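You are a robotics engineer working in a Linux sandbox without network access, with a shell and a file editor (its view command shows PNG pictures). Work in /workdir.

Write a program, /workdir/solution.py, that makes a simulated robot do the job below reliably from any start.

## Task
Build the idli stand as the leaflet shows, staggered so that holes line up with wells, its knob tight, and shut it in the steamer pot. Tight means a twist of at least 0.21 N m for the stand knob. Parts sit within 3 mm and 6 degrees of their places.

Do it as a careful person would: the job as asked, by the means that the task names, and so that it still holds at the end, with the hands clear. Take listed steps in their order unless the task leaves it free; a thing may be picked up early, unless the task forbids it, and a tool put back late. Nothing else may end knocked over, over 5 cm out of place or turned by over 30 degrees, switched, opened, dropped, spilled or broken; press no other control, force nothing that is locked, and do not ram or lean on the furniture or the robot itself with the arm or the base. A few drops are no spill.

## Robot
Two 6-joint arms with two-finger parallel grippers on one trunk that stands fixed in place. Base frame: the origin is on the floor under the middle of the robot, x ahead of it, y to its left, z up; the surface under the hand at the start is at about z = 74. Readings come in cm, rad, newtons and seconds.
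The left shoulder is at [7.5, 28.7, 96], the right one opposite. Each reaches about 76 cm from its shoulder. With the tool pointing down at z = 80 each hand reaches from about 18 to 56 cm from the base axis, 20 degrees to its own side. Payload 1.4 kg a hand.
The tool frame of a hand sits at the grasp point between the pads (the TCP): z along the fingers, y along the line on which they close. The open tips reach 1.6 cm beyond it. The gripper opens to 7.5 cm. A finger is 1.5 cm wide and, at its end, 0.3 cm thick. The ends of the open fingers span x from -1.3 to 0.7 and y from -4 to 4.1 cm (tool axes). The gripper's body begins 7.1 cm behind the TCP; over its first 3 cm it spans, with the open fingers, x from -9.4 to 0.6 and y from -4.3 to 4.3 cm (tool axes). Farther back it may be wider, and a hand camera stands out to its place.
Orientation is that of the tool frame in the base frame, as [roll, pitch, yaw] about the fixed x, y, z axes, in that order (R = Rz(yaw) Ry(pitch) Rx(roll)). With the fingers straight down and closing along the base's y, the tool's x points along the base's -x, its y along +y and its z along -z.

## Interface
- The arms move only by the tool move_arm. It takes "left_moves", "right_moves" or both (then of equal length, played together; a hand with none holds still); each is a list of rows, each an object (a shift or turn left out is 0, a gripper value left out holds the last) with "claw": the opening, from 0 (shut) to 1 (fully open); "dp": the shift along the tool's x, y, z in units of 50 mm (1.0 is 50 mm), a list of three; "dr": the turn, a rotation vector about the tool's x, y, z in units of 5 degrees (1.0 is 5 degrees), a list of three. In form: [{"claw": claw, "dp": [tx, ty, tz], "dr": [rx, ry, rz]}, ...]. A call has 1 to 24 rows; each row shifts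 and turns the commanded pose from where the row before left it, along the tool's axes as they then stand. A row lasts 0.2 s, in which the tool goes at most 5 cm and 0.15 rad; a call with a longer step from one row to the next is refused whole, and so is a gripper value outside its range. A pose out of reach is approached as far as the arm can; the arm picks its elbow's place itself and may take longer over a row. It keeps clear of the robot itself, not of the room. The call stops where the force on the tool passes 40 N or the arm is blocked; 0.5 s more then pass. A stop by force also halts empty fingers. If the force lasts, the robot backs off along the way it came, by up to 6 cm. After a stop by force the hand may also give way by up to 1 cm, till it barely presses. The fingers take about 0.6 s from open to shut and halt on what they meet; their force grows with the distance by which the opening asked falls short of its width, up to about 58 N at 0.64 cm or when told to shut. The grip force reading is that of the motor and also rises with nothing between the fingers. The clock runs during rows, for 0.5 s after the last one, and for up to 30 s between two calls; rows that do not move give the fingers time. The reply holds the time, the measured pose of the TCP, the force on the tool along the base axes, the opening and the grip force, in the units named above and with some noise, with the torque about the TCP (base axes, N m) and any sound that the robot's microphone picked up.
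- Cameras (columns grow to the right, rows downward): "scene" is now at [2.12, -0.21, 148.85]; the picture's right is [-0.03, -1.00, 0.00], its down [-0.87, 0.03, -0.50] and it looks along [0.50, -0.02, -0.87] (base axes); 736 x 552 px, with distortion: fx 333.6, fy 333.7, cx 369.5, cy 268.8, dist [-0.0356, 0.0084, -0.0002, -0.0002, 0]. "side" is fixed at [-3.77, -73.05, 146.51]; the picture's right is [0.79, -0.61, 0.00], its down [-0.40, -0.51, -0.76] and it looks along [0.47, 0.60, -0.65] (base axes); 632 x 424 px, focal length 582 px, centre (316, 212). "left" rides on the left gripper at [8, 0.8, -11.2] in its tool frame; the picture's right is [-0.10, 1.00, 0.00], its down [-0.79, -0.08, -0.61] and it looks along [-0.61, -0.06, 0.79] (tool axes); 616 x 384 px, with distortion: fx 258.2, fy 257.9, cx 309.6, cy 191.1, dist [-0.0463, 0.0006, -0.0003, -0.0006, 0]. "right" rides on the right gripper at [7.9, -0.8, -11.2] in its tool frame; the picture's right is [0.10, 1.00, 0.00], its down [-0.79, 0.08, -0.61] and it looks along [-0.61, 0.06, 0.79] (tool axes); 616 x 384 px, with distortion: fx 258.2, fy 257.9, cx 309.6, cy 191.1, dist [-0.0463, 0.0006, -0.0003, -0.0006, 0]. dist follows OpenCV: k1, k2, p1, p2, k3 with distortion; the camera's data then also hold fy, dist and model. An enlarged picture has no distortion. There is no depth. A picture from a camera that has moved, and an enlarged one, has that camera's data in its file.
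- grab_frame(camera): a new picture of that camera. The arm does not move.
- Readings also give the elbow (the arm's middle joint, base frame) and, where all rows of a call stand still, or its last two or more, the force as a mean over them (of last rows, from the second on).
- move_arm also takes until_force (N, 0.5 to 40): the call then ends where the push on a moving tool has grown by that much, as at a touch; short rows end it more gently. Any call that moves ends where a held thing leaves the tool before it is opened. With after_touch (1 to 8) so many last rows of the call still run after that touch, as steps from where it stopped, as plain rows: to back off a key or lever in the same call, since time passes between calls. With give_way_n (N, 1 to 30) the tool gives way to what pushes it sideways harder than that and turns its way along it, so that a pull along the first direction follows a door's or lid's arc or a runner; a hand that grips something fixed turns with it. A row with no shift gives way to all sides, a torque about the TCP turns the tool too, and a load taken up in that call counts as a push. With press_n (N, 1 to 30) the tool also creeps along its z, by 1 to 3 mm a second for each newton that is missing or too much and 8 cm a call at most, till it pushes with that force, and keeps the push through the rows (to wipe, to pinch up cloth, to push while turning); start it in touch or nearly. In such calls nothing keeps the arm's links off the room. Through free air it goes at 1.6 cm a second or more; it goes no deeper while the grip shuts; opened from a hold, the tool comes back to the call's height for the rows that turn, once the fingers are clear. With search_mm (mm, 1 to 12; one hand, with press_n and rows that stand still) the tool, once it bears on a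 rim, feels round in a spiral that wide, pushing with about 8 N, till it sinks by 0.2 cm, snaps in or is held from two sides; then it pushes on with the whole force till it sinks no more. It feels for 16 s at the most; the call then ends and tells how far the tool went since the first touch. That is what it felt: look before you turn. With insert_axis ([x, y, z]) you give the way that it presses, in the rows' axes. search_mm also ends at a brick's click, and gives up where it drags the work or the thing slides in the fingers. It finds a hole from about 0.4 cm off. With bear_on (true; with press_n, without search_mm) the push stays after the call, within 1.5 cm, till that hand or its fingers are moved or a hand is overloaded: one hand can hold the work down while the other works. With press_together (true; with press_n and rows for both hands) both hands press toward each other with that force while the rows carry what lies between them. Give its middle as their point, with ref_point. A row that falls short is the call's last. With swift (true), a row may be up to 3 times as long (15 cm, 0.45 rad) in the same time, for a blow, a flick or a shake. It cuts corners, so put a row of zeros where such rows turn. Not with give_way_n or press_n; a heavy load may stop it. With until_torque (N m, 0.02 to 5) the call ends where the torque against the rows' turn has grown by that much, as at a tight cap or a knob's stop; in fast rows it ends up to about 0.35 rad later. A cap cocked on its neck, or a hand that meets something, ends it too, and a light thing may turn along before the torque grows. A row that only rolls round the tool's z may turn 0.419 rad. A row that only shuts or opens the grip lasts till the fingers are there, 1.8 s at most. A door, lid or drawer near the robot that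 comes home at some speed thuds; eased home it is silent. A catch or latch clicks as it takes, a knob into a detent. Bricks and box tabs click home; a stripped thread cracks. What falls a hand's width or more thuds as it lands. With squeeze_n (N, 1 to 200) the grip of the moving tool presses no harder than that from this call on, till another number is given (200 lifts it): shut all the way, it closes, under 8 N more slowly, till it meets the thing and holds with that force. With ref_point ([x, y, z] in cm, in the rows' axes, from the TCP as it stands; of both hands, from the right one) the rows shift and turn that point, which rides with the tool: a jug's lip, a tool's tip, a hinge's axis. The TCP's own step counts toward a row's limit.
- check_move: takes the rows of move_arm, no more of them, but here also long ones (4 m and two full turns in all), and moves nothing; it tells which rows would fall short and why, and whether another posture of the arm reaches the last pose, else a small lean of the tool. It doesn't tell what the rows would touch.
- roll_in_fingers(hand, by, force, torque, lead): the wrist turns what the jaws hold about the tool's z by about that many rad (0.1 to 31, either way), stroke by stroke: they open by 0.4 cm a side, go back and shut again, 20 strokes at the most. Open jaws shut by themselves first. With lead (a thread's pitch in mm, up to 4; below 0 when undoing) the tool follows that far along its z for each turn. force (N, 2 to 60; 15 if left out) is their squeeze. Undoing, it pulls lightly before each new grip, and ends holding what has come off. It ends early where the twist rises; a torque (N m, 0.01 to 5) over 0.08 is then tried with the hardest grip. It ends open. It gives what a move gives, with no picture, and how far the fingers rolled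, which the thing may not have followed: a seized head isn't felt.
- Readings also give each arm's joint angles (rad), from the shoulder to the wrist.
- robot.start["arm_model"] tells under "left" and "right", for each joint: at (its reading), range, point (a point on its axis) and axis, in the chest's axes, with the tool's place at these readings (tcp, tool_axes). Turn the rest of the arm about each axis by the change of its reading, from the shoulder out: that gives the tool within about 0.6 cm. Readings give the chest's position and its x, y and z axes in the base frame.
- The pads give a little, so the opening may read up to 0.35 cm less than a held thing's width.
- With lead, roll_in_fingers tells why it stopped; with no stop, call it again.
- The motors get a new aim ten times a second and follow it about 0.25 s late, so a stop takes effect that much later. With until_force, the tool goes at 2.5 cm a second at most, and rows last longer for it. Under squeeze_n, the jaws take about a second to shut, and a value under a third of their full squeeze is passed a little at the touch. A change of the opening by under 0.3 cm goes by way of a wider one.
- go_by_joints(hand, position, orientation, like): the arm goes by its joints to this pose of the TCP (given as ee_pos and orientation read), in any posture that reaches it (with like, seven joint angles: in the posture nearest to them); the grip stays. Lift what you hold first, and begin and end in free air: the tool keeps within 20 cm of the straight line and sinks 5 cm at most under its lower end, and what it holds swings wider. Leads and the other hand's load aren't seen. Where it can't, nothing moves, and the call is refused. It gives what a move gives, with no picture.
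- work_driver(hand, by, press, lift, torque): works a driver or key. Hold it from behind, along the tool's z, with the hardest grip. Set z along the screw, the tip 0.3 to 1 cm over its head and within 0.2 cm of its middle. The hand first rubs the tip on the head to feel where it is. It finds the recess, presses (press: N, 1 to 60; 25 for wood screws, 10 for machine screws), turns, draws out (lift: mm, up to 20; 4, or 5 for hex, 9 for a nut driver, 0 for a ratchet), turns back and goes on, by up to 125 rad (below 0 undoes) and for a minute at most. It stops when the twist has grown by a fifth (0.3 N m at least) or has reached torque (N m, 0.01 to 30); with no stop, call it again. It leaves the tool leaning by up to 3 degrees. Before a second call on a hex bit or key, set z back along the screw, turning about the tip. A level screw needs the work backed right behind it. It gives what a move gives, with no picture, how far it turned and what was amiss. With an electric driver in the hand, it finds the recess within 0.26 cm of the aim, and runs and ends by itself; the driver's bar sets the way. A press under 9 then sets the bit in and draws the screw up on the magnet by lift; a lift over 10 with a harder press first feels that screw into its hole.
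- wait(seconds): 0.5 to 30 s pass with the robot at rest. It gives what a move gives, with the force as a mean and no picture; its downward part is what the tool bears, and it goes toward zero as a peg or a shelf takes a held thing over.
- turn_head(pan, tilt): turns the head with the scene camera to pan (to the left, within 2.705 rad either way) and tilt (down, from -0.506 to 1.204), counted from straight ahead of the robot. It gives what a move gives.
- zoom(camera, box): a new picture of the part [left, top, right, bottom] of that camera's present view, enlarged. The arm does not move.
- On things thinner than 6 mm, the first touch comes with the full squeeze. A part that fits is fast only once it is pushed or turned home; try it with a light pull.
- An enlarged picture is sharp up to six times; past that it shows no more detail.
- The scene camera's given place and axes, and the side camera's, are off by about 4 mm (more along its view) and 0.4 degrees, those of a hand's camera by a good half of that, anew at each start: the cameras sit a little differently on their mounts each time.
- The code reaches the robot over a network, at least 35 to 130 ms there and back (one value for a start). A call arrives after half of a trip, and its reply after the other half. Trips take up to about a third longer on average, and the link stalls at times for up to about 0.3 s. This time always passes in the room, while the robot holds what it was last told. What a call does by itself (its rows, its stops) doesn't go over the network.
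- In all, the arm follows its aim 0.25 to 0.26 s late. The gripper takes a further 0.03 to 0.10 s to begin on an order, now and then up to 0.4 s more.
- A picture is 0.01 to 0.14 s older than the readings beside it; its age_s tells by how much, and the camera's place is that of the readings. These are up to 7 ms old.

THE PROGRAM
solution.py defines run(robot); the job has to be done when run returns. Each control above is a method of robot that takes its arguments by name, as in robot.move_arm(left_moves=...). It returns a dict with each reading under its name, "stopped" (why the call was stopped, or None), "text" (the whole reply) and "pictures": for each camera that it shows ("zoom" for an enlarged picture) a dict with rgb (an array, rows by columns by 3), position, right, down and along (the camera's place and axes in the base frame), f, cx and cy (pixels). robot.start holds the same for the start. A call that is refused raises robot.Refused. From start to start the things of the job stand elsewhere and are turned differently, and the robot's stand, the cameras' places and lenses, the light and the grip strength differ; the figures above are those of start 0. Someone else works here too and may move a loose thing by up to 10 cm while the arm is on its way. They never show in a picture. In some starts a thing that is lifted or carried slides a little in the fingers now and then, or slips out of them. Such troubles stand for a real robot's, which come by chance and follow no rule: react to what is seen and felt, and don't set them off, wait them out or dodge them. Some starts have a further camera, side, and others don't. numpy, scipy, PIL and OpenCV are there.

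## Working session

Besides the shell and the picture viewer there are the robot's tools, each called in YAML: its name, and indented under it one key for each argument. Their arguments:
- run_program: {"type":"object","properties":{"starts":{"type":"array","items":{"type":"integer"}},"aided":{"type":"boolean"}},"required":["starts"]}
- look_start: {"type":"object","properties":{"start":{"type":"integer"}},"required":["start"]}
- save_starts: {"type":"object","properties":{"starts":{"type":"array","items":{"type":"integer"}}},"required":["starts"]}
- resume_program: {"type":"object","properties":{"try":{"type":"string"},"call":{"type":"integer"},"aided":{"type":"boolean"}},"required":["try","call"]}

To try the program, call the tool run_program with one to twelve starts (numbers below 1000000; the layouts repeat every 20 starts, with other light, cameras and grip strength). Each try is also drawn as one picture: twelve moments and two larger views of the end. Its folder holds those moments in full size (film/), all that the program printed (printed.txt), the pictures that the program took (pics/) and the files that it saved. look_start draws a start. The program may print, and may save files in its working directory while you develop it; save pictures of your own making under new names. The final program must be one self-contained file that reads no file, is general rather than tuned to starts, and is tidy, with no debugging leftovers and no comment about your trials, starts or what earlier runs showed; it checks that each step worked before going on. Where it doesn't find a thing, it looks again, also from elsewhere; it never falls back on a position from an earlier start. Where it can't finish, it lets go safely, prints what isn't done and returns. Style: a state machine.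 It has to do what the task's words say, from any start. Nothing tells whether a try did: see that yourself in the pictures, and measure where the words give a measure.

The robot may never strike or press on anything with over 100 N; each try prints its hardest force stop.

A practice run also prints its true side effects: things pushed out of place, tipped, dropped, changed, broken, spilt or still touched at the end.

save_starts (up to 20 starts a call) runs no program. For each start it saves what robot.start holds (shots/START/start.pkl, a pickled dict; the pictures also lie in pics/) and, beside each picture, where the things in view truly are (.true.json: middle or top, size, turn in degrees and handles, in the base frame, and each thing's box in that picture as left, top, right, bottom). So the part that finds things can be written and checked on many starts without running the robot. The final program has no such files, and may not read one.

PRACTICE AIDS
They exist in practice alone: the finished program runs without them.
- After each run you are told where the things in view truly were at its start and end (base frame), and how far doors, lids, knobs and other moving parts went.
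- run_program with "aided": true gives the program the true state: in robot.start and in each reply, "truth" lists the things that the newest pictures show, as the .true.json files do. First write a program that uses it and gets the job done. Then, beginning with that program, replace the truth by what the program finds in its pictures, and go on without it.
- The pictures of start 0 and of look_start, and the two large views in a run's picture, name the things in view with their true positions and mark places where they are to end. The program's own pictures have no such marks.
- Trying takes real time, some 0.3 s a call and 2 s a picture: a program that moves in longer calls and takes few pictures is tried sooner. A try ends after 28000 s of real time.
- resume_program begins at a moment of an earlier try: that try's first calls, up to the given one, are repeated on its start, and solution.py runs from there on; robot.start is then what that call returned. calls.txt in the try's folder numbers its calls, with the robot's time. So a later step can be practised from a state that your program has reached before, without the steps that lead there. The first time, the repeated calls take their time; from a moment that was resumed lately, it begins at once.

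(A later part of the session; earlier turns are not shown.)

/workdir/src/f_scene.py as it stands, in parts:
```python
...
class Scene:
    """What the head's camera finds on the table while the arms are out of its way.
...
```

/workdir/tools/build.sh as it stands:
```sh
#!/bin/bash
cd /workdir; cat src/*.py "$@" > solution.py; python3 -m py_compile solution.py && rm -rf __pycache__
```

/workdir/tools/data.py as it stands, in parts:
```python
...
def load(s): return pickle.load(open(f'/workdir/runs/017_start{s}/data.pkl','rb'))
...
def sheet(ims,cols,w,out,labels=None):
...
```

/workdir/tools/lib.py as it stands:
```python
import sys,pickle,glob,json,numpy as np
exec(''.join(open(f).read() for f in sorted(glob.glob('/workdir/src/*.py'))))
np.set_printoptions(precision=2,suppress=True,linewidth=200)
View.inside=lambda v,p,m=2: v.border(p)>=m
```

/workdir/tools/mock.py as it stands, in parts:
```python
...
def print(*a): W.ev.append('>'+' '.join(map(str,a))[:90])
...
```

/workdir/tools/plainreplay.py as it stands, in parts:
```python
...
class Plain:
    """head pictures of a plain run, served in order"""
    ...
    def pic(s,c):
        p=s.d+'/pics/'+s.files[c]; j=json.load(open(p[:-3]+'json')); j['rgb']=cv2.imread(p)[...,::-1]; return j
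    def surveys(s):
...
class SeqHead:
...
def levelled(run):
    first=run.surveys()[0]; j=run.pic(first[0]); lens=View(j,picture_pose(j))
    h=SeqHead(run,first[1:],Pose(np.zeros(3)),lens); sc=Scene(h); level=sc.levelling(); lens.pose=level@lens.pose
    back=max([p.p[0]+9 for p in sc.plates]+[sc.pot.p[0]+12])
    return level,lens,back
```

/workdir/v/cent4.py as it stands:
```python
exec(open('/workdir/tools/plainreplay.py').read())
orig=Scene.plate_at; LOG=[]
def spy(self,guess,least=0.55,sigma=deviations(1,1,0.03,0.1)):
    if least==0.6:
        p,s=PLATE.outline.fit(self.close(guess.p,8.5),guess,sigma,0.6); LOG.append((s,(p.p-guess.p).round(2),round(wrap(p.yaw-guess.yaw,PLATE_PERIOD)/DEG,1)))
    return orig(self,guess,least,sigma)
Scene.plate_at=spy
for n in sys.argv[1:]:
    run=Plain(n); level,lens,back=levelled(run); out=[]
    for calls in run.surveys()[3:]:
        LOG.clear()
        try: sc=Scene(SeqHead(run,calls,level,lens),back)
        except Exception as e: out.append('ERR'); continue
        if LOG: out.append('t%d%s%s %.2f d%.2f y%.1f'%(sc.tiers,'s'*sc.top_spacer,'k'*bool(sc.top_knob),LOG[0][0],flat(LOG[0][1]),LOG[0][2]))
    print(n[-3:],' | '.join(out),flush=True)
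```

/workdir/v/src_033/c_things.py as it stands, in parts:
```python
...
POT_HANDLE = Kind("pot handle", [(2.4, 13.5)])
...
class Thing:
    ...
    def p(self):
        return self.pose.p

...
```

```bash
cd /workdir && sed -i "s/'s'\*sc.top_spacer/'s'*bool(sc.top_spacer)/" v/cent4.py; (timeout 120 python v/cent4.py 033_start24{0..5} > /tmp/a.txt 2>&1 & timeout 120 python v/cent4.py 033_start24{6..9} 033_start25{0,1} > /tmp/b.txt 2>&1; wait); cat /tmp/a.txt /tmp/b.txt
```

```text
240 t1 0.97 d0.00 y-0.0 | t1s 0.96 d0.00 y-0.0 | t1s 0.95 d0.00 y-0.0 | t2 1.00 d0.00 y-0.0 | t2s 1.00 d0.00 y-0.0 | t3 0.99 d0.01 y-0.0 | t3s 0.97 d0.01 y-0.0 | t4 1.00 d0.01 y-0.0 | t4k 0.93 d0.01 y-0.0 | t4k 0.91 d0.00 y0.0 | t4k 0.96 d0.00 y-0.0 | t4k 0.81 d0.12 y1.4 | t4k 0.79 d0.10 y1.6 | t4k 0.79 d0.01 y-0.0 | t4k 0.78 d0.11 y1.4
241 t1 0.97 d0.00 y-0.0 | t1s 0.96 d0.00 y-0.0 | t2 1.00 d0.00 y-0.0 | t2s 1.00 d0.00 y-0.0 | t3 0.98 d0.00 y-0.0 | t3s 0.97 d0.00 y-0.0 | t4 1.00 d0.00 y-0.0 | t4k 0.94 d0.00 y-0.0 | t4k 0.94 d0.00 y-0.0 | t4k 0.86 d0.00 y-0.0
242 t1 0.95 d0.01 y-0.1 | t1s 0.95 d0.01 y-0.0 | t2 0.93 d0.02 y-0.0 | t2s 0.92 d0.02 y-0.0 | t3 0.97 d0.02 y-0.1 | t3s 0.95 d0.02 y-0.1 | t4 1.00 d0.02 y-0.0 | t4k 0.92 d0.02 y-0.1 | t4k 0.93 d0.02 y-0.1
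243 t1 0.97 d0.00 y-0.0 | t1s 0.95 d0.00 y0.0 | t2 1.00 d0.00 y0.0 | t2s 1.00 d0.00 y-0.0 | t3 0.98 d0.00 y0.0 | t3 0.98 d0.00 y0.0 | t3 0.98 d0.00 y0.0 | t3s 0.97 d0.00 y0.0 | t4 1.00 d0.00 y0.0 | t4k 0.94 d0.00 y0.0 | t4k 0.93 d0.00 y0.0 | t4k 0.92 d0.00 y-0.0 | t4k 0.96 d0.00 y-0.0 | t4k 0.78 d0.15 y0.6 | t4k 0.76 d0.16 y1.1
246 t1 0.97 d0.01 y-0.0 | t1s 0.97 d0.01 y-0.0 | t2 1.00 d0.00 y-0.0 | t2s 1.00 d0.00 y-0.0 | t3 0.98 d0.00 y-0.0 | t3s 0.97 d0.00 y-0.0 | t4 1.00 d0.00 y-0.0 | t4k 0.94 d0.00 y-0.0 | t4k 0.93 d0.00 y-0.0 | t4k 0.93 d0.00 y-0.0 | t4k 0.83 d0.01 y-0.0
247 t1 0.97 d0.01 y0.0 | t1s 0.94 d0.01 y-0.0 | t2 1.00 d0.01 y-0.0 | t2s 0.98 d0.01 y0.0 | t3 0.98 d0.00 y-0.0 | t3s 0.97 d0.00 y0.0 | t4 1.00 d0.00 y0.0 | t4k 0.92 d0.00 y-0.0 | t4k 0.93 d0.01 y0.0 | t4k 0.90 d0.01 y-0.0 | t4k 0.82 d0.01 y-0.0
248 t1 0.97 d0.00 y-0.0 | t1s 0.97 d0.01 y-0.0 | t1s 0.97 d0.01 y-0.0 | t2 1.00 d0.00 y-0.0 | t2s 0.99 d0.00 y-0.0 | t3 0.98 d0.00 y0.0 | t3s 0.96 d0.00 y-0.0 | t4 1.00 d0.00 y0.0 | t4k 0.93 d0.00 y0.0 | t4k 0.96 d0.01 y-0.0 | t4k 0.83 d0.01 y-0.0 | t4k 0.85 d0.01 y-0.0 | t4k 0.82 d0.01 y-0.0
249 t1 0.97 d0.00 y-0.0 | t1s 0.95 d0.00 y-0.0 | t2 1.00 d0.00 y-0.0 | t2s 0.97 d0.00 y-0.0 | t3 0.99 d0.00 y-0.0 | t3s 0.97 d0.00 y-0.0 | t4 1.00 d0.01 y0.0 | t4k 0.93 d0.00 y0.0 | t4k 0.93 d0.00 y0.0 | t4k 0.94 d0.01 y-0.0 | t4k 0.82 d0.01 y-0.0
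```

```bash
cd /workdir && cat > v/nw.py <<'EOF'
exec(open('/workdir/tools/plainreplay.py').read())
run=Plain('033_start242'); print([(c[0],len(c)) for c in run.surveys()][-5:], len(run.calls))
level,lens,back=levelled(run)
for calls in run.surveys()[-3:]:
    sc=Scene(SeqHead(run,calls,level,lens),back); print(calls[0],[(t.kind.name,t.p) for t in sc.things if t.kind is not POT_HANDLE],sc.tiers)
print(' '.join(c[0]+':'+c[3][0] for c in run.calls[-110:]))
ims=[];labs=[]
for n in ('033_start240','033_start248','033_start251'):
    run=Plain(n); S=run.surveys(); level,lens,back=levelled(run)
    z=lambda c: json.load(open(run.d+'/pics/'+run.files[c][:-3]+'json'))['position'][2]
    for k,calls in enumerate(S[2:],2):
        prev=[c for c in run.pc if c<calls[0]][-2:]
        if prev[1]==prev[0]+1 and z(prev[0])<120 and z(prev[1])<120 and prev[0]-[c for c in run.pc if c<prev[0]][-1]>1 and z([c for c in run.pc if c<prev[0]][-1])>140 and calls[0]-prev[1]<8:
            a,b=(Scene(SeqHead(run,c,level,lens),back) for c in (S[k-1],calls))
            print(n,prev,'before',[p.p for p in a.plates],'after',[p.p for p in b.plates])
            ims+= [run.pic(c)['rgb'] for c in prev[1:]]; labs+=[f'{n} {c}' for c in prev[1:]]
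sheet(ims,3,500,'v/c.png',labs)
EOF
timeout 100 python v/nw.py
```

```text
[(318, 9), (354, 8), (392, 7), (505, 7), (675, 14)] 688
392 [('pot', array([ 49.58, -36.16,  73.95])), ('lid', array([ 33.36, -49.87,  73.58])), ('stand', array([ 47.79, -13.76,  74.  ])), ('plate', array([ 47.79, -13.76,  87.48])), ('knob', array([ 47.79, -13.83,  89.19]))] 4
505 [('pot', array([ 49.57, -36.17,  73.95])), ('lid', array([ 33.35, -49.86,  73.58])), ('stand', array([ 48.01, -13.87,  74.  ])), ('plate', array([ 48.01, -13.87,  87.47])), ('knob', array([ 48.01, -13.89,  88.72]))] 4
675 [('pot', array([ 49.71, -36.23,  74.  ])), ('lid', array([ 49.9 , -36.42,  88.31]))] 0
579:z 580:m 581:m 582:m 583:m 584:m 585:m 586:z 587:z 588:z 589:z 590:z 591:z 592:c 593:m 594:m 595:z 596:m 597:m 598:m 599:m 600:m 601:m 602:z 603:m 604:m 605:m 606:m 607:z 608:m 609:z 610:m 611:m 612:m 613:m 614:m 615:z 616:z 617:z 618:z 619:z 620:z 621:c 622:m 623:m 624:z 625:m 626:m 627:m 628:m 629:m 630:m 631:m 632:z 633:m 634:m 635:z 636:m 637:m 638:m 639:m 640:m 641:z 642:z 643:z 644:z 645:z 646:z 647:c 648:m 649:m 650:z 651:m 652:m 653:m 654:m 655:m 656:m 657:m 658:m 659:z 660:m 661:z 662:m 663:m 664:m 665:m 666:z 667:m 668:z 669:m 670:m 671:m 672:m 673:m 674:m 675:z 676:z 677:z 678:z 679:z 680:z 681:z 682:z 683:z 684:z 685:z 686:z 687:z 688:z
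033_start240 [217, 218] before [array([37.29, 17.68, 75.39]), array([37.06, 35.79, 75.39]), array([55.16, 36.03, 75.38])] after [array([37.29, 17.68, 75.39]), array([37.06, 35.79, 75.39]), array([53.41, 31.93, 75.43])]
033_start248 [233, 234] before [array([44.3 , 30.36, 75.42]), array([25.9 , 12.59, 75.4 ]), array([26.24, 30.71, 75.36])] after [array([42.36, 24.94, 75.38]), array([25.9 , 12.58, 75.41]), array([26.24, 30.71, 75.36])]
033_start251 [351, 352] before [array([25.1 , 26.43, 75.37])] after [array([27.49, 21.99, 75.37])]
```

```bash
cd /workdir && tools/build.sh && python -c "import ast;ast.parse(open('solution.py').read())" && awk 'length>120' solution.py | wc -l && diff v/final_033.py solution.py; (timeout 100 python tools/mock.py 0 | tail -3 & timeout 100 python tools/mock.py 13 | tail -3; wait); cp solution.py v/final_034.py; cp -r src v/src_034; md5sum solution.py
```

```text
0
1359,1360c1359,1360
<     def plate_at(self, guess, least=0.55):
<         pose, share = PLATE.outline.fit(self.close(guess.p, 8.5), guess, deviations(1, 1, 0.03, 0.1), 0.6)
---
>     def plate_at(self, guess, least=0.55, sigma=deviations(1, 1, 0.03, 0.1)):
>         pose, share = PLATE.outline.fit(self.close(guess.p, 8.5), guess, sigma, 0.6)
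1400c1400,1403
<         """Finds the stand by its foot or by its top plate, and what else is on its rod."""
---
>         """Finds the stand by its foot or by its top plate, and what else is on its rod.
> 
>         A half hidden well can tilt a plate's fit, so the top plate is fitted again, held level at its tier.
>         """
1414c1417,1419
<             self.top_plate, self.stand = highest, Thing(STAND, Pose([middle[0], middle[1], floor]))
---
>             seated = self.plate_at(Pose(middle, rot_z(highest.pose.yaw)), 0.6, deviations(0.4, 0.015, 0.002, 0.1))
>             self.top_plate = seated or highest
>             self.stand = Thing(STAND, Pose(np.r_[(seated.p if seated else middle)[:2], floor]))
1665c1670
<             self.potted = off_centre < np.interp(self.centrings, (2, 4, 6, 7), (0.14, 0.2, 0.3, 1.2))
---
>             self.potted = off_centre < np.interp(self.centrings, (4, 7, 9, 10), (0.14, 0.2, 0.3, 1.2))
0  sim 726 cpu 13 stroke ('r', 180, 6) rspace t47 drop2.8 | lplate t47 drop1.5 | rspace t47 drop0.1 | lplate t40 drop0.1 | rspace t40 drop0.1 | lplate t33 drop0.1 | lspace t33 drop0.1 | lplate t33 drop0.1 | rknob t33 drop0.7 | rstand t33 drop-0.0 ASIDE[37. -1.] | rstand t40 drop-0.0 | rlid t33 drop-0.0 | >The stand is built, its knob is tight and it is shut in the pot.
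13  sim 774 cpu 15 stroke ('r', 160, 25) rlid t6 drop-0.1 ASIDE[ 49. -55.] | STOOD | rspace t-30 drop1.1 ASIDE[ 33. -39.] | rspace t47 drop2.8 | rplate t47 drop1.5 | rspace t47 drop0.1 | lplate t40 drop0.1 | rspace t33 drop0.1 | lplate t40 drop0.1 | rspace t47 drop0.1 | lplate t40 drop0.1 | rknob t25 drop0.7 | rstand t40 drop-0.0 | rlid t33 drop-0.0 | >The stand is built, its knob is tight and it is shut in the pot.
89ab1005136d251798a69c5f6cbb0949  solution.py
```

run_program:
  starts: [252,253,254,255,256,257,258,259,260,263,262,261]
  aided: false

```text
start 252: the program ran to its end; ended at 824 s after 705 calls; force stops 0; side effects: none; picture: runs/034_start252/film.png
truly, at the start (base frame, cm): idli stand middle [35.5, 8.7, 82.1], turned 83.0 degrees; spacer sleeve middle [33.7, -20.7, 75.0], turned 26.0 degrees; idli plate middle [37.9, 45.3, 75.5], turned -91.0 degrees; spacer sleeve middle [26.2, 5.7, 75.0], turned 74.0 degrees; idli plate middle [37.7, 27.2, 75.5], turned -66.0 degrees; spacer sleeve middle [26.4, -5.9, 75.0], turned 161.0 degrees; idli plate middle [56.0, 45.1, 75.5], turned -131.0 degrees; spacer sleeve middle [54.3, 2.3, 75.0], turned -155.0 degrees; idli plate middle [55.8, 27.0, 75.5], turned -81.0 degrees; steamer pot middle [54.7, -17.0, 81.8], turned -45.0 degrees; steamer lid middle [37.6, -29.0, 78.4], turned -93.0 degrees; stand knob middle [26.4, 1.7, 75.6], turned -1.0 degrees; orange tray middle [34.7, -8.5, 74.5], turned -90.0 degrees; teal tray middle [46.8, 36.2, 74.5], turned -91.0 degrees
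truly, at the end (base frame, cm): idli stand middle [54.7, -16.8, 82.5], turned -27.0 degrees; spacer sleeve middle [54.6, -16.9, 83.6], turned -52.0 degrees; idli plate middle [54.7, -16.9, 81.4], turned 80.0 degrees; spacer sleeve middle [54.6, -16.8, 77.0], turned 10.0 degrees; idli plate middle [54.7, -16.8, 88.0], turned -161.0 degrees; spacer sleeve middle [54.7, -16.8, 80.3], turned 92.0 degrees; idli plate middle [54.7, -16.8, 78.1], turned 21.0 degrees; spacer sleeve middle [54.6, -16.8, 86.9], turned 117.0 degrees; idli plate middle [54.7, -16.9, 84.7], turned 140.0 degrees; steamer pot middle [54.7, -17.0, 81.8], turned -45.0 degrees; steamer lid middle [54.6, -17.0, 92.6], turned -66.0 degrees; stand knob middle [54.7, -16.8, 90.8], turned -175.0 degrees; teal tray middle [46.8, 36.2, 74.5], turned -91.0 degrees
The stand is built, its knob is tight and it is shut in the pot.

start 253: the program ran to its end; ended at 893 s after 764 calls; force stops 0; side effects: none; picture: runs/034_start253/film.png
truly, at the start (base frame, cm): idli stand middle [48.1, -9.3, 82.1], turned -91.0 degrees; idli plate middle [37.4, 32.1, 75.5], turned -93.0 degrees; spacer sleeve middle [61.1, -10.7, 75.0], turned -146.0 degrees; idli plate middle [36.6, 14.0, 75.5], turned -68.0 degrees; spacer sleeve middle [33.7, -4.6, 75.0], turned -162.0 degrees; idli plate middle [55.8, 38.0, 75.5], turned 101.0 degrees; spacer sleeve middle [38.3, -10.1, 75.0], turned 89.0 degrees; idli plate middle [54.6, 13.1, 75.5], turned -83.0 degrees; steamer pot middle [54.7, -32.0, 81.8], turned -45.0 degrees; steamer lid middle [36.3, -45.1, 77.8], turned -88.0 degrees; stand knob middle [26.8, -17.7, 75.6], turned 45.0 degrees; orange tray middle [34.7, -23.5, 74.5], turned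 -90.0 degrees; teal tray middle [46.0, 22.6, 74.5], turned -93.0 degrees; leaflet middle [76.2, -8.5, 87.3], turned -90.0 degrees
truly, at the end (base frame, cm): idli stand middle [54.7, -31.9, 82.5], turned -53.0 degrees; idli plate middle [54.7, -31.9, 81.4], turned -121.0 degrees; spacer sleeve middle [54.7, -31.8, 77.0], turned -93.0 degrees; idli plate middle [54.7, -31.9, 78.1], turned -60.0 degrees; spacer sleeve middle [54.7, -31.9, 80.3], turned -139.0 degrees; idli plate middle [54.7, -31.8, 88.0], turned 117.0 degrees; spacer sleeve middle [54.7, -31.9, 86.9], turned 149.0 degrees; idli plate middle [54.7, -31.8, 84.7], turned -62.0 degrees; steamer pot middle [54.7, -32.0, 81.8], turned -45.0 degrees; steamer lid middle [54.7, -31.9, 92.6], turned -65.0 degrees; stand knob middle [54.7, -31.9, 90.8], turned -8.0 degrees; orange tray middle [34.7, -23.5, 74.5], turned -90.0 degrees
The stand is built, its knob is tight and it is shut in the pot.

start 254: the program ran to its end; ended at 808 s after 740 calls; force stops 0; side effects: none; picture: runs/034_start254/film.png
truly, at the start (base frame, cm): idli stand middle [51.0, 5.2, 82.1], turned 78.0 degrees; spacer sleeve middle [44.1, -4.3, 75.0], turned 132.0 degrees; idli plate middle [36.4, 41.4, 75.5], turned -93.0 degrees; spacer sleeve middle [38.5, 8.1, 75.0], turned -11.0 degrees; idli plate middle [35.5, 23.3, 75.5], turned -68.0 degrees; spacer sleeve middle [38.4, -3.8, 75.0], turned -158.0 degrees; idli plate middle [54.5, 40.5, 75.5], turned -133.0 degrees; spacer sleeve middle [28.5, -0.3, 75.0], turned 48.0 degrees; idli plate middle [53.6, 22.4, 75.5], turned -83.0 degrees; steamer pot middle [54.7, -22.0, 81.8], turned -45.0 degrees; steamer lid middle [38.2, -35.5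, 77.8], turned -90.0 degrees; stand knob middle [29.0, -14.9, 76.0], turned 70.0 degrees; teal tray middle [45.0, 31.9, 74.5], turned -93.0 degrees; orange tray middle [33.2, -15.4, 74.5], turned -94.0 degrees
truly, at the end (base frame, cm): idli stand middle [53.2, -14.6, 82.5], turned -26.0 degrees; spacer sleeve middle [53.2, -14.6, 77.0], turned 41.0 degrees; idli plate middle [53.2, -14.6, 88.0], turned 124.0 degrees; spacer sleeve middle [53.2, -14.6, 80.3], turned -111.0 degrees; idli plate middle [53.2, -14.6, 84.7], turned -175.0 degrees; spacer sleeve middle [53.2, -14.6, 83.6], turned 113.0 degrees; idli plate middle [53.3, -14.5, 78.1], turned 66.0 degrees; spacer sleeve middle [53.2, -14.6, 86.9], turned -18.0 degrees; idli plate middle [53.3, -14.6, 81.4], turned 125.0 degrees; steamer pot middle [53.3, -14.5, 81.8], turned -46.0 degrees; steamer lid middle [53.3, -14.5, 92.6], turned -48.0 degrees; stand knob middle [53.2, -14.6, 90.8], turned -46.0 degrees; teal tray middle [45.0, 31.9, 74.5], turned -93.0 degrees
The stand is built, its knob is tight and it is shut in the pot.

start 255: the program ran to its end; ended at 776 s after 607 calls; force stops 0; side effects: none; picture: runs/034_start255/film.png
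truly, at the start (base frame, cm): idli stand middle [39.9, -11.8, 82.1], turned 173.0 degrees; spacer sleeve middle [19.7, -9.4, 75.0], turned -114.0 degrees; idli plate middle [25.0, 24.4, 75.5], turned -90.0 degrees; spacer sleeve middle [48.8, -19.2, 75.0], turned -85.0 degrees; idli plate middle [25.1, 6.3, 75.5], turned -65.0 degrees; spacer sleeve middle [53.1, -15.5, 75.0], turned 144.0 degrees; idli plate middle [43.1, 24.4, 75.5], turned -130.0 degrees; spacer sleeve middle [29.2, -16.3, 75.0], turned -158.0 degrees; idli plate middle [43.2, 6.3, 75.5], turned -80.0 degrees; steamer pot middle [44.7, -37.0, 81.8], turned -45.0 degrees; steamer lid middle [28.2, -50.5, 77.8], turned -90.0 degrees; stand knob middle [22.8, -15.6, 75.6], turned 46.0 degrees; orange tray middle [23.7, -29.9, 74.5], turned -91.0 degrees; teal tray middle [34.1, 15.3, 74.5], turned -90.0 degrees; leaflet middle [67.1, -14.1, 87.3], turned -90.0 degrees; paste cup middle [64.7, 16.5, 77.6], turned -90.0 degrees
truly, at the end (base frame, cm): idli stand middle [44.6, -36.9, 82.5], turned 63.0 degrees; spacer sleeve middle [44.7, -36.9, 86.9], turned -139.0 degrees; idli plate middle [44.6, -36.9, 88.0], turned 122.0 degrees; spacer sleeve middle [44.6, -36.9, 77.0], turned 177.0 degrees; idli plate middle [44.6, -36.9, 81.4], turned 123.0 degrees; spacer sleeve middle [44.6, -36.9, 83.6], turned 29.0 degrees; idli plate middle [44.6, -36.9, 84.7], turned 62.0 degrees; spacer sleeve middle [44.6, -37.0, 80.3], turned 103.0 degrees; idli plate middle [44.6, -36.9, 78.1], turned -176.0 degrees; steamer pot middle [44.7, -37.0, 81.8], turned -45.0 degrees; steamer lid middle [44.7, -36.9, 92.6], turned -28.0 degrees; stand knob middle [44.6, -36.9, 90.8], turned -32.0 degrees; orange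 tray middle [23.7, -29.9, 74.5], turned -91.0 degrees
The stand is built, its knob is tight and it is shut in the pot.

start 256: the program ran to its end; ended at 815 s after 739 calls; force stops 0; side effects: none; picture: runs/034_start256/film.png
truly, at the start (base frame, cm): idli stand middle [55.5, 0.5, 82.1], turned -179.0 degrees; spacer sleeve middle [29.8, -29.5, 75.0], turned -35.0 degrees; idli plate middle [35.2, 40.2, 75.5], turned -89.0 degrees; spacer sleeve middle [40.3, -2.5, 75.0], turned -91.0 degrees; idli plate middle [35.5, 22.1, 75.5], turned -64.0 degrees; spacer sleeve middle [41.5, 2.9, 75.0], turned 77.0 degrees; idli plate middle [53.3, 40.5, 75.5], turned -129.0 degrees; spacer sleeve middle [30.4, -18.7, 75.4], turned 150.0 degrees; idli plate middle [53.6, 22.4, 75.5], turned -79.0 degrees; steamer pot middle [54.7, -22.0, 81.8], turned -45.0 degrees; steamer lid middle [37.9, -34.1, 78.4], turned -91.0 degrees; stand knob middle [31.8, 2.2, 75.6], turned 173.0 degrees; teal tray middle [44.4, 31.3, 74.5], turned -89.0 degrees; orange tray middle [34.7, -13.5, 74.5], turned -90.0 degrees
truly, at the end (base frame, cm): idli stand middle [54.7, -22.0, 82.5], turned 57.0 degrees; spacer sleeve middle [54.7, -22.0, 86.9], turned 165.0 degrees; idli plate middle [54.8, -22.0, 81.4], turned 91.0 degrees; spacer sleeve middle [54.7, -21.9, 77.0], turned 157.0 degrees; idli plate middle [54.8, -22.0, 84.7], turned 151.0 degrees; spacer sleeve middle [54.7, -22.0, 80.3], turned -44.0 degrees; idli plate middle [54.8, -22.0, 78.1], turned 33.0 degrees; spacer sleeve middle [54.7, -22.0, 83.6], turned 55.0 degrees; idli plate middle [54.7, -22.0, 88.0], turned 90.0 degrees; steamer pot middle [54.7, -22.0, 81.8], turned -45.0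 degrees; steamer lid middle [54.7, -22.0, 92.6], turned -75.0 degrees; stand knob middle [54.7, -22.0, 90.8], turned 19.0 degrees; teal tray middle [44.4, 31.3, 74.5], turned -89.0 degrees
Looking again: the fingers have not closed on the plate.
The stand is built, its knob is tight and it is shut in the pot.

start 257: the program ran to its end; ended at 738 s after 605 calls; force stops 0; side effects: none; picture: runs/034_start257/film.png
truly, at the start (base frame, cm): idli stand middle [47.1, -11.0, 82.1], turned -77.0 degrees; spacer sleeve middle [27.6, -26.1, 75.0], turned 148.0 degrees; idli plate middle [38.1, 27.2, 75.5], turned -91.0 degrees; spacer sleeve middle [33.5, -4.6, 75.0], turned -133.0 degrees; idli plate middle [37.7, 9.1, 75.5], turned -66.0 degrees; spacer sleeve middle [36.6, -9.0, 75.0], turned 144.0 degrees; idli plate middle [56.2, 26.7, 75.5], turned -131.0 degrees; spacer sleeve middle [31.8, -11.6, 75.0], turned 46.0 degrees; idli plate middle [55.7, 8.6, 75.5], turned -81.0 degrees; steamer pot middle [54.7, -37.0, 81.8], turned -45.0 degrees; steamer lid middle [38.2, -50.5, 77.8], turned -90.0 degrees; stand knob middle [26.8, -18.9, 75.6], turned -142.0 degrees; orange tray middle [34.7, -28.5, 74.5], turned -90.0 degrees; teal tray middle [46.9, 17.9, 74.5], turned -91.0 degrees; leaflet middle [76.2, -13.5, 87.3], turned -90.0 degrees
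truly, at the end (base frame, cm): idli stand middle [54.6, -37.0, 82.5], turned -34.0 degrees; spacer sleeve middle [54.7, -37.0, 86.9], turned 143.0 degrees; idli plate middle [54.6, -36.9, 81.4], turned -111.0 degrees; spacer sleeve middle [54.6, -37.0, 77.0], turned -107.0 degrees; idli plate middle [54.6, -37.0, 78.1], turned -51.0 degrees; spacer sleeve middle [54.6, -37.0, 80.3], turned -170.0 degrees; idli plate middle [54.6, -36.9, 84.7], turned -172.0 degrees; spacer sleeve middle [54.7, -37.0, 83.6], turned 78.0 degrees; idli plate middle [54.6, -36.9, 88.0], turned -113.0 degrees; steamer pot middle [54.7, -37.0, 81.8], turned -45.0 degrees; steamer lid middle [54.6, -37.0, 92.6], turned -51.0 degrees; stand knob middle [54.6, -37.0, 90.8], turned 161.0 degrees; orange tray middle [34.7, -28.5, 74.5], turned -90.0 degrees
The stand is built, its knob is tight and it is shut in the pot.

start 258: the program ran to its end; ended at 892 s after 817 calls; force stops 0; side effects: none; picture: runs/034_start258/film.png
truly, at the start (base frame, cm): idli stand middle [48.7, -14.0, 82.1], turned -90.0 degrees; spacer sleeve middle [35.6, -8.8, 75.0], turned -139.0 degrees; idli plate middle [37.7, 25.7, 75.5], turned -92.0 degrees; spacer sleeve middle [62.2, -11.1, 75.0], turned 110.0 degrees; idli plate middle [37.1, 7.6, 75.5], turned -67.0 degrees; spacer sleeve middle [57.4, -4.5, 75.0], turned -9.0 degrees; idli plate middle [55.8, 25.1, 75.5], turned -132.0 degrees; spacer sleeve middle [28.5, -15.9, 75.0], turned -47.0 degrees; idli plate middle [55.2, 7.0, 75.5], turned -82.0 degrees; steamer pot middle [54.7, -37.0, 81.8], turned -45.0 degrees; steamer lid middle [38.2, -50.5, 77.8], turned -90.0 degrees; stand knob middle [31.5, -30.3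, 76.0], turned 42.0 degrees; orange tray middle [34.7, -28.5, 74.5], turned -90.0 degrees; teal tray middle [46.5, 16.4, 74.5], turned -92.0 degrees
truly, at the end (base frame, cm): idli stand middle [54.7, -37.1, 82.5], turned -178.0 degrees; spacer sleeve middle [54.6, -37.1, 83.6], turned 118.0 degrees; idli plate middle [54.7, -37.1, 88.0], turned 114.0 degrees; spacer sleeve middle [54.7, -37.1, 80.3], turned 2.0 degrees; idli plate middle [54.7, -37.1, 78.1], turned 175.0 degrees; spacer sleeve middle [54.6, -37.1, 77.0], turned -89.0 degrees; idli plate middle [54.7, -37.1, 81.4], turned 115.0 degrees; spacer sleeve middle [54.6, -37.1, 86.9], turned -179.0 degrees; idli plate middle [54.7, -37.1, 84.7], turned 174.0 degrees; steamer pot middle [54.7, -37.0, 81.8], turned -45.0 degrees; steamer lid middle [54.6, -37.0, 92.6], turned -51.0 degrees; stand knob middle [54.7, -37.1, 90.8], turned -96.0 degrees; orange tray middle [34.7, -28.5, 74.5], turned -90.0 degrees
The stand is built, its knob is tight and it is shut in the pot.

start 259: the program ran to its end; ended at 778 s after 694 calls; force stops 0; side effects: none; picture: runs/034_start259/film.png
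truly, at the start (base frame, cm): idli stand middle [47.1, -8.3, 82.1], turned 160.0 degrees; spacer sleeve middle [35.1, -11.3, 75.0], turned 2.0 degrees; idli plate middle [30.2, 29.5, 75.5], turned -88.0 degrees; idli plate middle [30.9, 11.4, 75.5], turned -63.0 degrees; spacer sleeve middle [34.4, -3.9, 75.0], turned -41.0 degrees; idli plate middle [48.3, 30.2, 75.5], turned -128.0 degrees; spacer sleeve middle [29.2, -20.2, 75.4], turned -155.0 degrees; idli plate middle [49.0, 12.1, 75.5], turned -78.0 degrees; steamer pot middle [49.7, -32.0, 81.8], turned -45.0 degrees; steamer lid middle [33.2, -45.5, 77.8], turned -90.0 degrees; stand knob middle [27.3, -11.5, 75.6], turned 111.0 degrees; orange tray middle [28.6, -24.1, 74.5], turned -91.0 degrees; teal tray middle [39.6, 20.8, 74.5], turned -88.0 degrees
truly, at the end (base frame, cm): idli stand middle [49.6, -31.9, 82.5], turned -134.0 degrees; spacer sleeve middle [49.6, -32.0, 80.3], turned 47.0 degrees; idli plate middle [49.6, -31.9, 88.0], turned -91.0 degrees; idli plate middle [49.7, -32.0, 78.1], turned -29.0 degrees; spacer sleeve middle [49.7, -31.9, 77.0], turned 11.0 degrees; idli plate middle [49.6, -31.9, 81.4], turned -90.0 degrees; spacer sleeve middle [49.6, -31.9, 86.9], turned 1.0 degrees; idli plate middle [49.6, -31.9, 84.7], turned -31.0 degrees; steamer pot middle [49.7, -32.0, 81.8], turned -45.0 degrees; steamer lid middle [49.6, -32.0, 92.6], turned -50.0 degrees; stand knob middle [49.6, -31.9, 90.8], turned 80.0 degrees; orange tray middle [28.6, -24.1, 74.5], turned -91.0 degrees
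Looking again: the spacer is not where it was.
The stand is built, its knob is tight and it is shut in the pot.

start 260: the program ran to its end; ended at 771 s after 640 calls; force stops 0; side effects: none; picture: runs/034_start260/film.png
truly, at the start (base frame, cm): idli stand middle [50.1, -3.8, 82.1], turned 79.0 degrees; spacer sleeve middle [34.5, -3.1, 75.0], turned -71.0 degrees; idli plate middle [36.7, 36.1, 75.5], turned -89.0 degrees; spacer sleeve middle [26.4, -21.1, 75.0], turned -155.0 degrees; idli plate middle [36.9, 18.1, 75.5], turned -64.0 degrees; spacer sleeve middle [61.2, -7.6, 75.0], turned -143.0 degrees; idli plate middle [54.8, 36.4, 75.5], turned -129.0 degrees; spacer sleeve middle [30.4, 2.4, 75.0], turned -115.0 degrees; idli plate middle [55.0, 18.3, 75.5], turned -79.0 degrees; steamer pot middle [54.7, -27.0, 81.8], turned -45.0 degrees; steamer lid middle [38.2, -40.5, 77.8], turned -90.0 degrees; stand knob middle [35.4, -17.0, 76.0], turned -104.0 degrees; orange tray middle [34.7, -18.5, 74.5], turned -90.0 degrees; teal tray middle [45.9, 27.2, 74.5], turned -89.0 degrees
truly, at the end (base frame, cm): idli stand middle [54.7, -26.9, 82.5], turned -13.0 degrees; spacer sleeve middle [54.7, -27.0, 80.3], turned -174.0 degrees; idli plate middle [54.7, -26.9, 88.0], turned 103.0 degrees; spacer sleeve middle [54.7, -26.9, 86.9], turned 74.0 degrees; idli plate middle [54.7, -26.9, 84.7], turned 163.0 degrees; spacer sleeve middle [54.6, -27.0, 77.0], turned 139.0 degrees; idli plate middle [54.7, -26.8, 81.4], turned 104.0 degrees; spacer sleeve middle [54.6, -26.9, 83.6], turned 131.0 degrees; idli plate middle [54.7, -26.9, 78.1], turned 164.0 degrees; steamer pot middle [54.7, -27.0, 81.8], turned -45.0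 degrees; steamer lid middle [54.6, -27.0, 92.6], turned -54.0 degrees; stand knob middle [54.7, -26.9, 90.8], turned 142.0 degrees
The stand is built, its knob is tight and it is shut in the pot.

start 263: the program ran to its end; ended at 814 s after 702 calls; force stops 0; side effects: none; picture: runs/034_start263/film.png
truly, at the start (base frame, cm): idli stand middle [47.3, 3.8, 82.1], turned 5.0 degrees; spacer sleeve middle [37.6, -10.6, 75.0], turned -61.0 degrees; idli plate middle [46.9, 40.0, 75.5], turned -91.0 degrees; spacer sleeve middle [36.1, -22.2, 75.0], turned 161.0 degrees; idli plate middle [46.6, 21.9, 75.5], turned -66.0 degrees; spacer sleeve middle [60.0, 2.3, 75.0], turned -139.0 degrees; idli plate middle [65.0, 39.6, 75.5], turned -131.0 degrees; spacer sleeve middle [43.8, -25.4, 75.0], turned 113.0 degrees; idli plate middle [64.7, 21.6, 75.5], turned -81.0 degrees; steamer pot middle [64.7, -22.0, 81.8], turned -45.0 degrees; steamer lid middle [47.6, -33.8, 78.4], turned -90.0 degrees; stand knob middle [37.2, 3.9, 75.6], turned 168.0 degrees; orange tray middle [44.7, -13.5, 74.5], turned -90.0 degrees; teal tray middle [55.8, 30.8, 74.5], turned -91.0 degrees
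truly, at the end (base frame, cm): idli stand middle [64.7, -22.0, 82.5], turned 39.0 degrees; spacer sleeve middle [64.7, -21.9, 80.3], turned -20.0 degrees; idli plate middle [64.7, -22.0, 81.4], turned -130.0 degrees; spacer sleeve middle [64.7, -22.0, 83.6], turned -141.0 degrees; idli plate middle [64.7, -22.0, 78.1], turned -69.0 degrees; spacer sleeve middle [64.7, -22.0, 77.0], turned -96.0 degrees; idli plate middle [64.7, -22.0, 88.0], turned -131.0 degrees; spacer sleeve middle [64.7, -22.0, 86.9], turned -179.0 degrees; idli plate middle [64.7, -22.0, 84.7], turned -70.0 degrees; steamer pot middle [64.7, -22.0, 81.8], turned -45.0 degrees; steamer lid middle [64.7, -22.0, 92.5], turned -62.0 degrees; stand knob middle [64.7, -22.0, 90.8], turned 130.0 degrees
The stand is built, its knob is tight and it is shut in the pot.

start 262: the program ran to its end; ended at 829 s after 689 calls; force stops 0; side effects: none; picture: runs/034_start262/film.png
truly, at the start (base frame, cm): idli stand middle [47.9, -14.3, 82.1], turned 173.0 degrees; spacer sleeve middle [24.0, -8.5, 75.0], turned 149.0 degrees; idli plate middle [32.1, 24.4, 75.5], turned -92.0 degrees; spacer sleeve middle [25.9, -19.0, 75.0], turned 74.0 degrees; idli plate middle [31.4, 6.3, 75.5], turned -67.0 degrees; spacer sleeve middle [35.5, -10.8, 75.0], turned 166.0 degrees; idli plate middle [57.2, 30.5, 75.4], turned -98.0 degrees; spacer sleeve middle [38.3, -6.2, 75.0], turned -99.0 degrees; idli plate middle [49.5, 5.6, 75.5], turned -82.0 degrees; steamer pot middle [49.7, -37.0, 81.8], turned -45.0 degrees; steamer lid middle [33.2, -50.5, 77.8], turned -90.0 degrees; stand knob middle [37.6, -18.6, 75.6], turned 156.0 degrees; orange tray middle [28.2, -30.3, 74.5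], turned -92.0 degrees; teal tray middle [40.8, 15.0, 74.5], turned -92.0 degrees; leaflet middle [72.1, -14.1, 87.3], turned -89.0 degrees
truly, at the end (base frame, cm): idli stand middle [49.8, -36.9, 82.5], turned -152.0 degrees; spacer sleeve middle [49.7, -37.0, 83.6], turned 122.0 degrees; idli plate middle [49.8, -37.0, 84.7], turned -98.0 degrees; spacer sleeve middle [49.8, -37.0, 86.9], turned 54.0 degrees; idli plate middle [49.7, -36.9, 78.1], turned -97.0 degrees; spacer sleeve middle [49.8, -37.0, 80.3], turned 167.0 degrees; idli plate middle [49.7, -36.9, 88.0], turned -159.0 degrees; spacer sleeve middle [49.7, -37.0, 77.0], turned -80.0 degrees; idli plate middle [49.7, -37.0, 81.4], turned -38.0 degrees; steamer pot middle [49.7, -37.0, 81.8], turned -45.0 degrees; steamer lid middle [49.8, -37.0, 92.6], turned -78.0 degrees; stand knob middle [49.8, -36.9, 90.8], turned 151.0 degrees; orange tray middle [28.2, -30.3, 74.5], turned -92.0 degrees
The stand is built, its knob is tight and it is shut in the pot.

start 261: the program ran to its end; ended at 811 s after 649 calls; force stops 0; side effects: none; picture: runs/034_start261/film.png
truly, at the start (base frame, cm): idli stand middle [45.0, -13.8, 82.1], turned -1.0 degrees; spacer sleeve middle [23.2, -13.9, 75.0], turned 116.0 degrees; idli plate middle [32.7, 24.1, 75.5], turned -93.0 degrees; spacer sleeve middle [36.5, -9.0, 75.0], turned -84.0 degrees; idli plate middle [31.8, 6.0, 75.5], turned -68.0 degrees; spacer sleeve middle [29.3, -15.1, 75.0], turned 170.0 degrees; idli plate middle [50.8, 23.1, 75.5], turned -133.0 degrees; spacer sleeve middle [27.2, -40.1, 75.0], turned -3.0 degrees; idli plate middle [49.9, 5.0, 75.5], turned -83.0 degrees; steamer pot middle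 [49.7, -37.0, 81.8], turned -45.0 degrees; steamer lid middle [33.2, -50.5, 77.8], turned -90.0 degrees; stand knob middle [21.2, -31.0, 75.6], turned -93.0 degrees; orange tray middle [29.7, -28.5, 74.5], turned -90.0 degrees; teal tray middle [41.3, 14.6, 74.5], turned -93.0 degrees; leaflet middle [72.3, -13.7, 87.3], turned -90.0 degrees
truly, at the end (base frame, cm): idli stand middle [49.7, -36.8, 82.5], turned 37.0 degrees; spacer sleeve middle [49.6, -36.9, 86.9], turned 80.0 degrees; idli plate middle [49.6, -36.9, 88.0], turned -125.0 degrees; spacer sleeve middle [49.7, -36.9, 77.0], turned -55.0 degrees; idli plate middle [49.7, -36.9, 78.1], turned -63.0 degrees; spacer sleeve middle [49.6, -36.9, 80.3], turned 152.0 degrees; idli plate middle [49.6, -36.9, 84.7], turned 176.0 degrees; spacer sleeve middle [49.6, -36.9, 83.6], turned 127.0 degrees; idli plate middle [49.7, -36.9, 81.4], turned -3.0 degrees; steamer pot middle [49.7, -37.0, 81.8], turned -45.0 degrees; steamer lid middle [49.7, -36.9, 92.6], turned -47.0 degrees; stand knob middle [49.7, -36.8, 90.8], turned -6.0 degrees; orange tray middle [29.7, -28.5, 74.5], turned -90.0 degrees
The stand is built, its knob is tight and it is shut in the pot.
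```

```bash
cd /workdir && cat > v/nw2.py <<'EOF'
exec(open('/workdir/tools/plainreplay.py').read())
def surveys(s):
    out=[]; run=[]
    for c in s.pc+[10**6]:
        if run and c!=run[-1]+1:
            if len(run)>=6: out.append(run)
            run=[]
        run.append(c)
    return out
Plain.surveys=surveys
n=sys.argv[1]; run=Plain(n); level,lens,back=levelled(run); T={int(c[0]):c[1] for c in run.calls}; last=None
for calls in run.surveys()[1:]:
    try: sc=Scene(SeqHead(run,calls,level,lens),back)
    except Exception as e: print(calls[0],'ERR'); continue
    print(calls[0],T[calls[0]],'tiers',sc.tiers,'pot',sc.pot and sc.pot.p[:2].round(1),'plates',[p.p.round(1).tolist() for p in sc.plates],'sp',[p.p[:2].round(1).tolist() for p in sc.spacers],flush=True)
EOF
(timeout 200 python v/nw2.py 034_start254 > /tmp/a.txt 2>&1 & timeout 200 python v/nw2.py 034_start256 > /tmp/b.txt 2>&1; wait); cut -c1-200 /tmp/a.txt; echo; cut -c1-200 /tmp/b.txt; timeout 100 python v/nw2.py 034_start259 | cut -c1-200 | head -9
```

```text
71 72.9 tiers 0 pot [ 53.8 -13.9] plates [[35.7, 23.8, 75.4], [53.8, 23.0, 75.4], [36.5, 41.8, 75.4], [54.5, 41.1, 75.4]] sp [[44.3, -3.8], [38.6, 8.6], [28.7, 0.1], [38.7, -3.3]]
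113 107.6 tiers 0 pot [ 53.8 -13.9] plates [[35.7, 23.8, 75.4], [53.8, 23.0, 75.4], [36.5, 41.8, 75.4], [54.5, 41.1, 75.4]] sp [[38.6, 8.6], [28.7, 0.1], [38.7, -3.3]]
156 145.9 tiers 1 pot [ 53.8 -13.9] plates [[35.7, 23.8, 75.4], [53.8, 23.0, 75.4], [36.5, 41.8, 75.4]] sp [[38.6, 8.6], [28.7, 0.1], [38.7, -3.3]]
197 180.0 tiers 1 pot [ 53.8 -13.9] plates [[35.7, 23.8, 75.4], [53.8, 23.0, 75.4], [36.5, 41.8, 75.4]] sp [[28.7, 0.1], [38.7, -3.3]]
238 216.0 tiers 2 pot [ 53.8 -13.9] plates [[35.7, 23.8, 75.4], [36.5, 41.8, 75.4]] sp [[28.7, 0.1], [38.7, -3.3]]
274 250.0 tiers 2 pot [ 53.8 -13.9] plates [[35.7, 23.8, 75.4], [36.5, 41.8, 75.4]] sp [[28.7, 0.1]]
311 284.2 tiers 3 pot [ 53.8 -13.9] plates [[36.5, 41.8, 75.4]] sp [[28.7, 0.1]]
347 317.1 tiers 3 pot [ 53.8 -13.9] plates [[36.5, 41.8, 75.4]] sp []
381 349.8 tiers 4 pot [ 53.8 -13.9] plates [] sp []
418 388.0 tiers 4 pot [ 53.8 -13.9] plates [] sp []
443 415.6 tiers 4 pot [ 53.8 -13.9] plates [] sp []
566 652.4 tiers 4 pot [ 53.8 -13.9] plates [] sp []
606 692.0 tiers 4 pot [ 53.8 -13.9] plates [] sp []
652 734.4 tiers 4 pot [ 53.8 -13.9] plates [] sp []
680 761.3 tiers 4 pot [ 53.8 -13.9] plates [] sp []
726 804.2 tiers 0 pot [ 53.9 -14. ] plates [] sp []

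79 78.2 tiers 0 pot [ 53.8 -22.3] plates [[53.1, 22.0, 75.4], [35.0, 21.9, 75.4], [34.9, 40.0, 75.4], [53.0, 40.2, 75.4]] sp [[39.4, -2.8], [40.8, 2.6], [29.7, -18.9], [28.9, -29.5]]
130 119.8 tiers 0 pot [ 53.8 -22.3] plates [[53.1, 22.0, 75.4], [35.0, 21.9, 75.4], [34.9, 40.0, 75.4], [53.0, 40.2, 75.4]] sp [[40.8, 2.6], [29.7, -18.9], [28.9, -29.5]]
170 157.7 tiers 1 pot [ 53.8 -22.3] plates [[53.1, 22.0, 75.4], [35.0, 21.9, 75.4], [34.9, 40.0, 75.4]] sp [[40.8, 2.6], [29.7, -18.9], [28.9, -29.5]]
213 193.5 tiers 1 pot [ 53.8 -22.3] plates [[53.1, 22.0, 75.4], [35.0, 21.9, 75.4], [34.9, 40.0, 75.4]] sp [[29.7, -18.9], [28.8, -29.5]]
238 211.8 tiers 1 pot [ 53.8 -22.3] plates [[53.1, 22.0, 75.4], [35.0, 21.9, 75.4], [40.2, 41.0, 75.4]] sp [[29.7, -18.9], [28.8, -29.5]]
275 248.6 tiers 2 pot [ 53.8 -22.3] plates [[53.1, 22.0, 75.4], [35.0, 21.9, 75.4]] sp [[29.7, -18.9], [28.8, -29.5]]
311 283.8 tiers 2 pot [ 53.8 -22.3] plates [[53.1, 22.0, 75.4], [35.0, 21.9, 75.4]] sp [[28.8, -29.5]]
348 320.4 tiers 3 pot [ 53.8 -22.3] plates [[53.1, 22.0, 75.4]] sp [[28.8, -29.5]]
369 337.1 tiers 3 pot [ 53.8 -22.3] plates [[53.1, 22.0, 75.4]] sp [[28.9, -29.6]]
388 351.4 tiers 3 pot [ 53.8 -22.3] plates [[53.1, 22.0, 75.4]] sp [[28.9, -29.6]]
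426 388.6 tiers 3 pot [ 53.8 -22.3] plates [[53.1, 22.0, 75.4]] sp []
464 425.4 tiers 4 pot [ 53.8 -22.3] plates [] sp []
495 458.5 tiers 4 pot [ 53.8 -22.3] plates [] sp []
519 487.9 tiers 4 pot [ 53.8 -22.3] plates [] sp []
629 716.1 tiers 4 pot [ 53.8 -22.3] plates [] sp []
660 751.0 tiers 4 pot [ 53.8 -22.3] plates [] sp []
689 777.5 tiers 4 pot [ 53.8 -22.3] plates [] sp []
723 810.9 tiers 0 pot [ 54.  -22.4] plates [] sp []
80 78.8 tiers 0 pot [ 49.8 -31.8] plates [[48.8, 12.2, 75.4], [30.8, 11.4, 75.4], [48.1, 30.3, 75.4], [30.0, 29.5, 75.4]] sp [[29.4, -20.2], [35.0, -11.2], [34.2, -3.9]]
111 95.5 tiers 0 pot [ 49.8 -31.8] plates [[48.8, 12.2, 75.4], [30.8, 11.4, 75.4], [48.0, 30.3, 75.4], [30.0, 29.5, 75.4]] sp [[29.4, -20.2], [35.0, -11.2], [34.2, -3.9], [27.2, -46.8]]
135 110.3 tiers 0 pot [ 49.8 -31.8] plates [[48.9, 12.2, 75.4], [30.8, 11.4, 75.4], [48.1, 30.3, 75.4], [30.0, 29.5, 75.4]] sp [[29.4, -20.2], [35.0, -11.2], [27.2, -46.8], [34.2, -3.9]]
173 144.1 tiers 0 pot [ 49.8 -31.8] plates [[48.8, 12.2, 75.4], [30.8, 11.4, 75.4], [48.1, 30.3, 75.4], [30.0, 29.5, 75.4]] sp [[29.4, -20.2], [35.0, -11.2], [27.2, -46.8]]
214 184.0 tiers 1 pot [ 49.8 -31.8] plates [[48.8, 12.2, 75.4], [48.1, 30.3, 75.4], [30.0, 29.5, 75.4]] sp [[29.4, -20.2], [35.0, -11.2], [27.2, -46.8]]
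254 218.2 tiers 1 pot [ 49.8 -31.8] plates [[48.9, 12.2, 75.4], [48.1, 30.3, 75.4], [30.0, 29.5, 75.4]] sp [[29.4, -20.2], [27.2, -46.8]]
290 256.0 tiers 2 pot [ 49.8 -31.8] plates [[48.9, 12.2, 75.4], [30.0, 29.5, 75.4]] sp [[29.4, -20.2], [27.2, -46.8]]
332 290.8 tiers 2 pot [ 49.8 -31.8] plates [[48.8, 12.2, 75.4], [30.0, 29.5, 75.4]] sp [[29.4, -20.2]]
366 326.2 tiers 3 pot [ 49.8 -31.8] plates [[30.0, 29.5, 75.4]] sp [[29.4, -20.2]]
```

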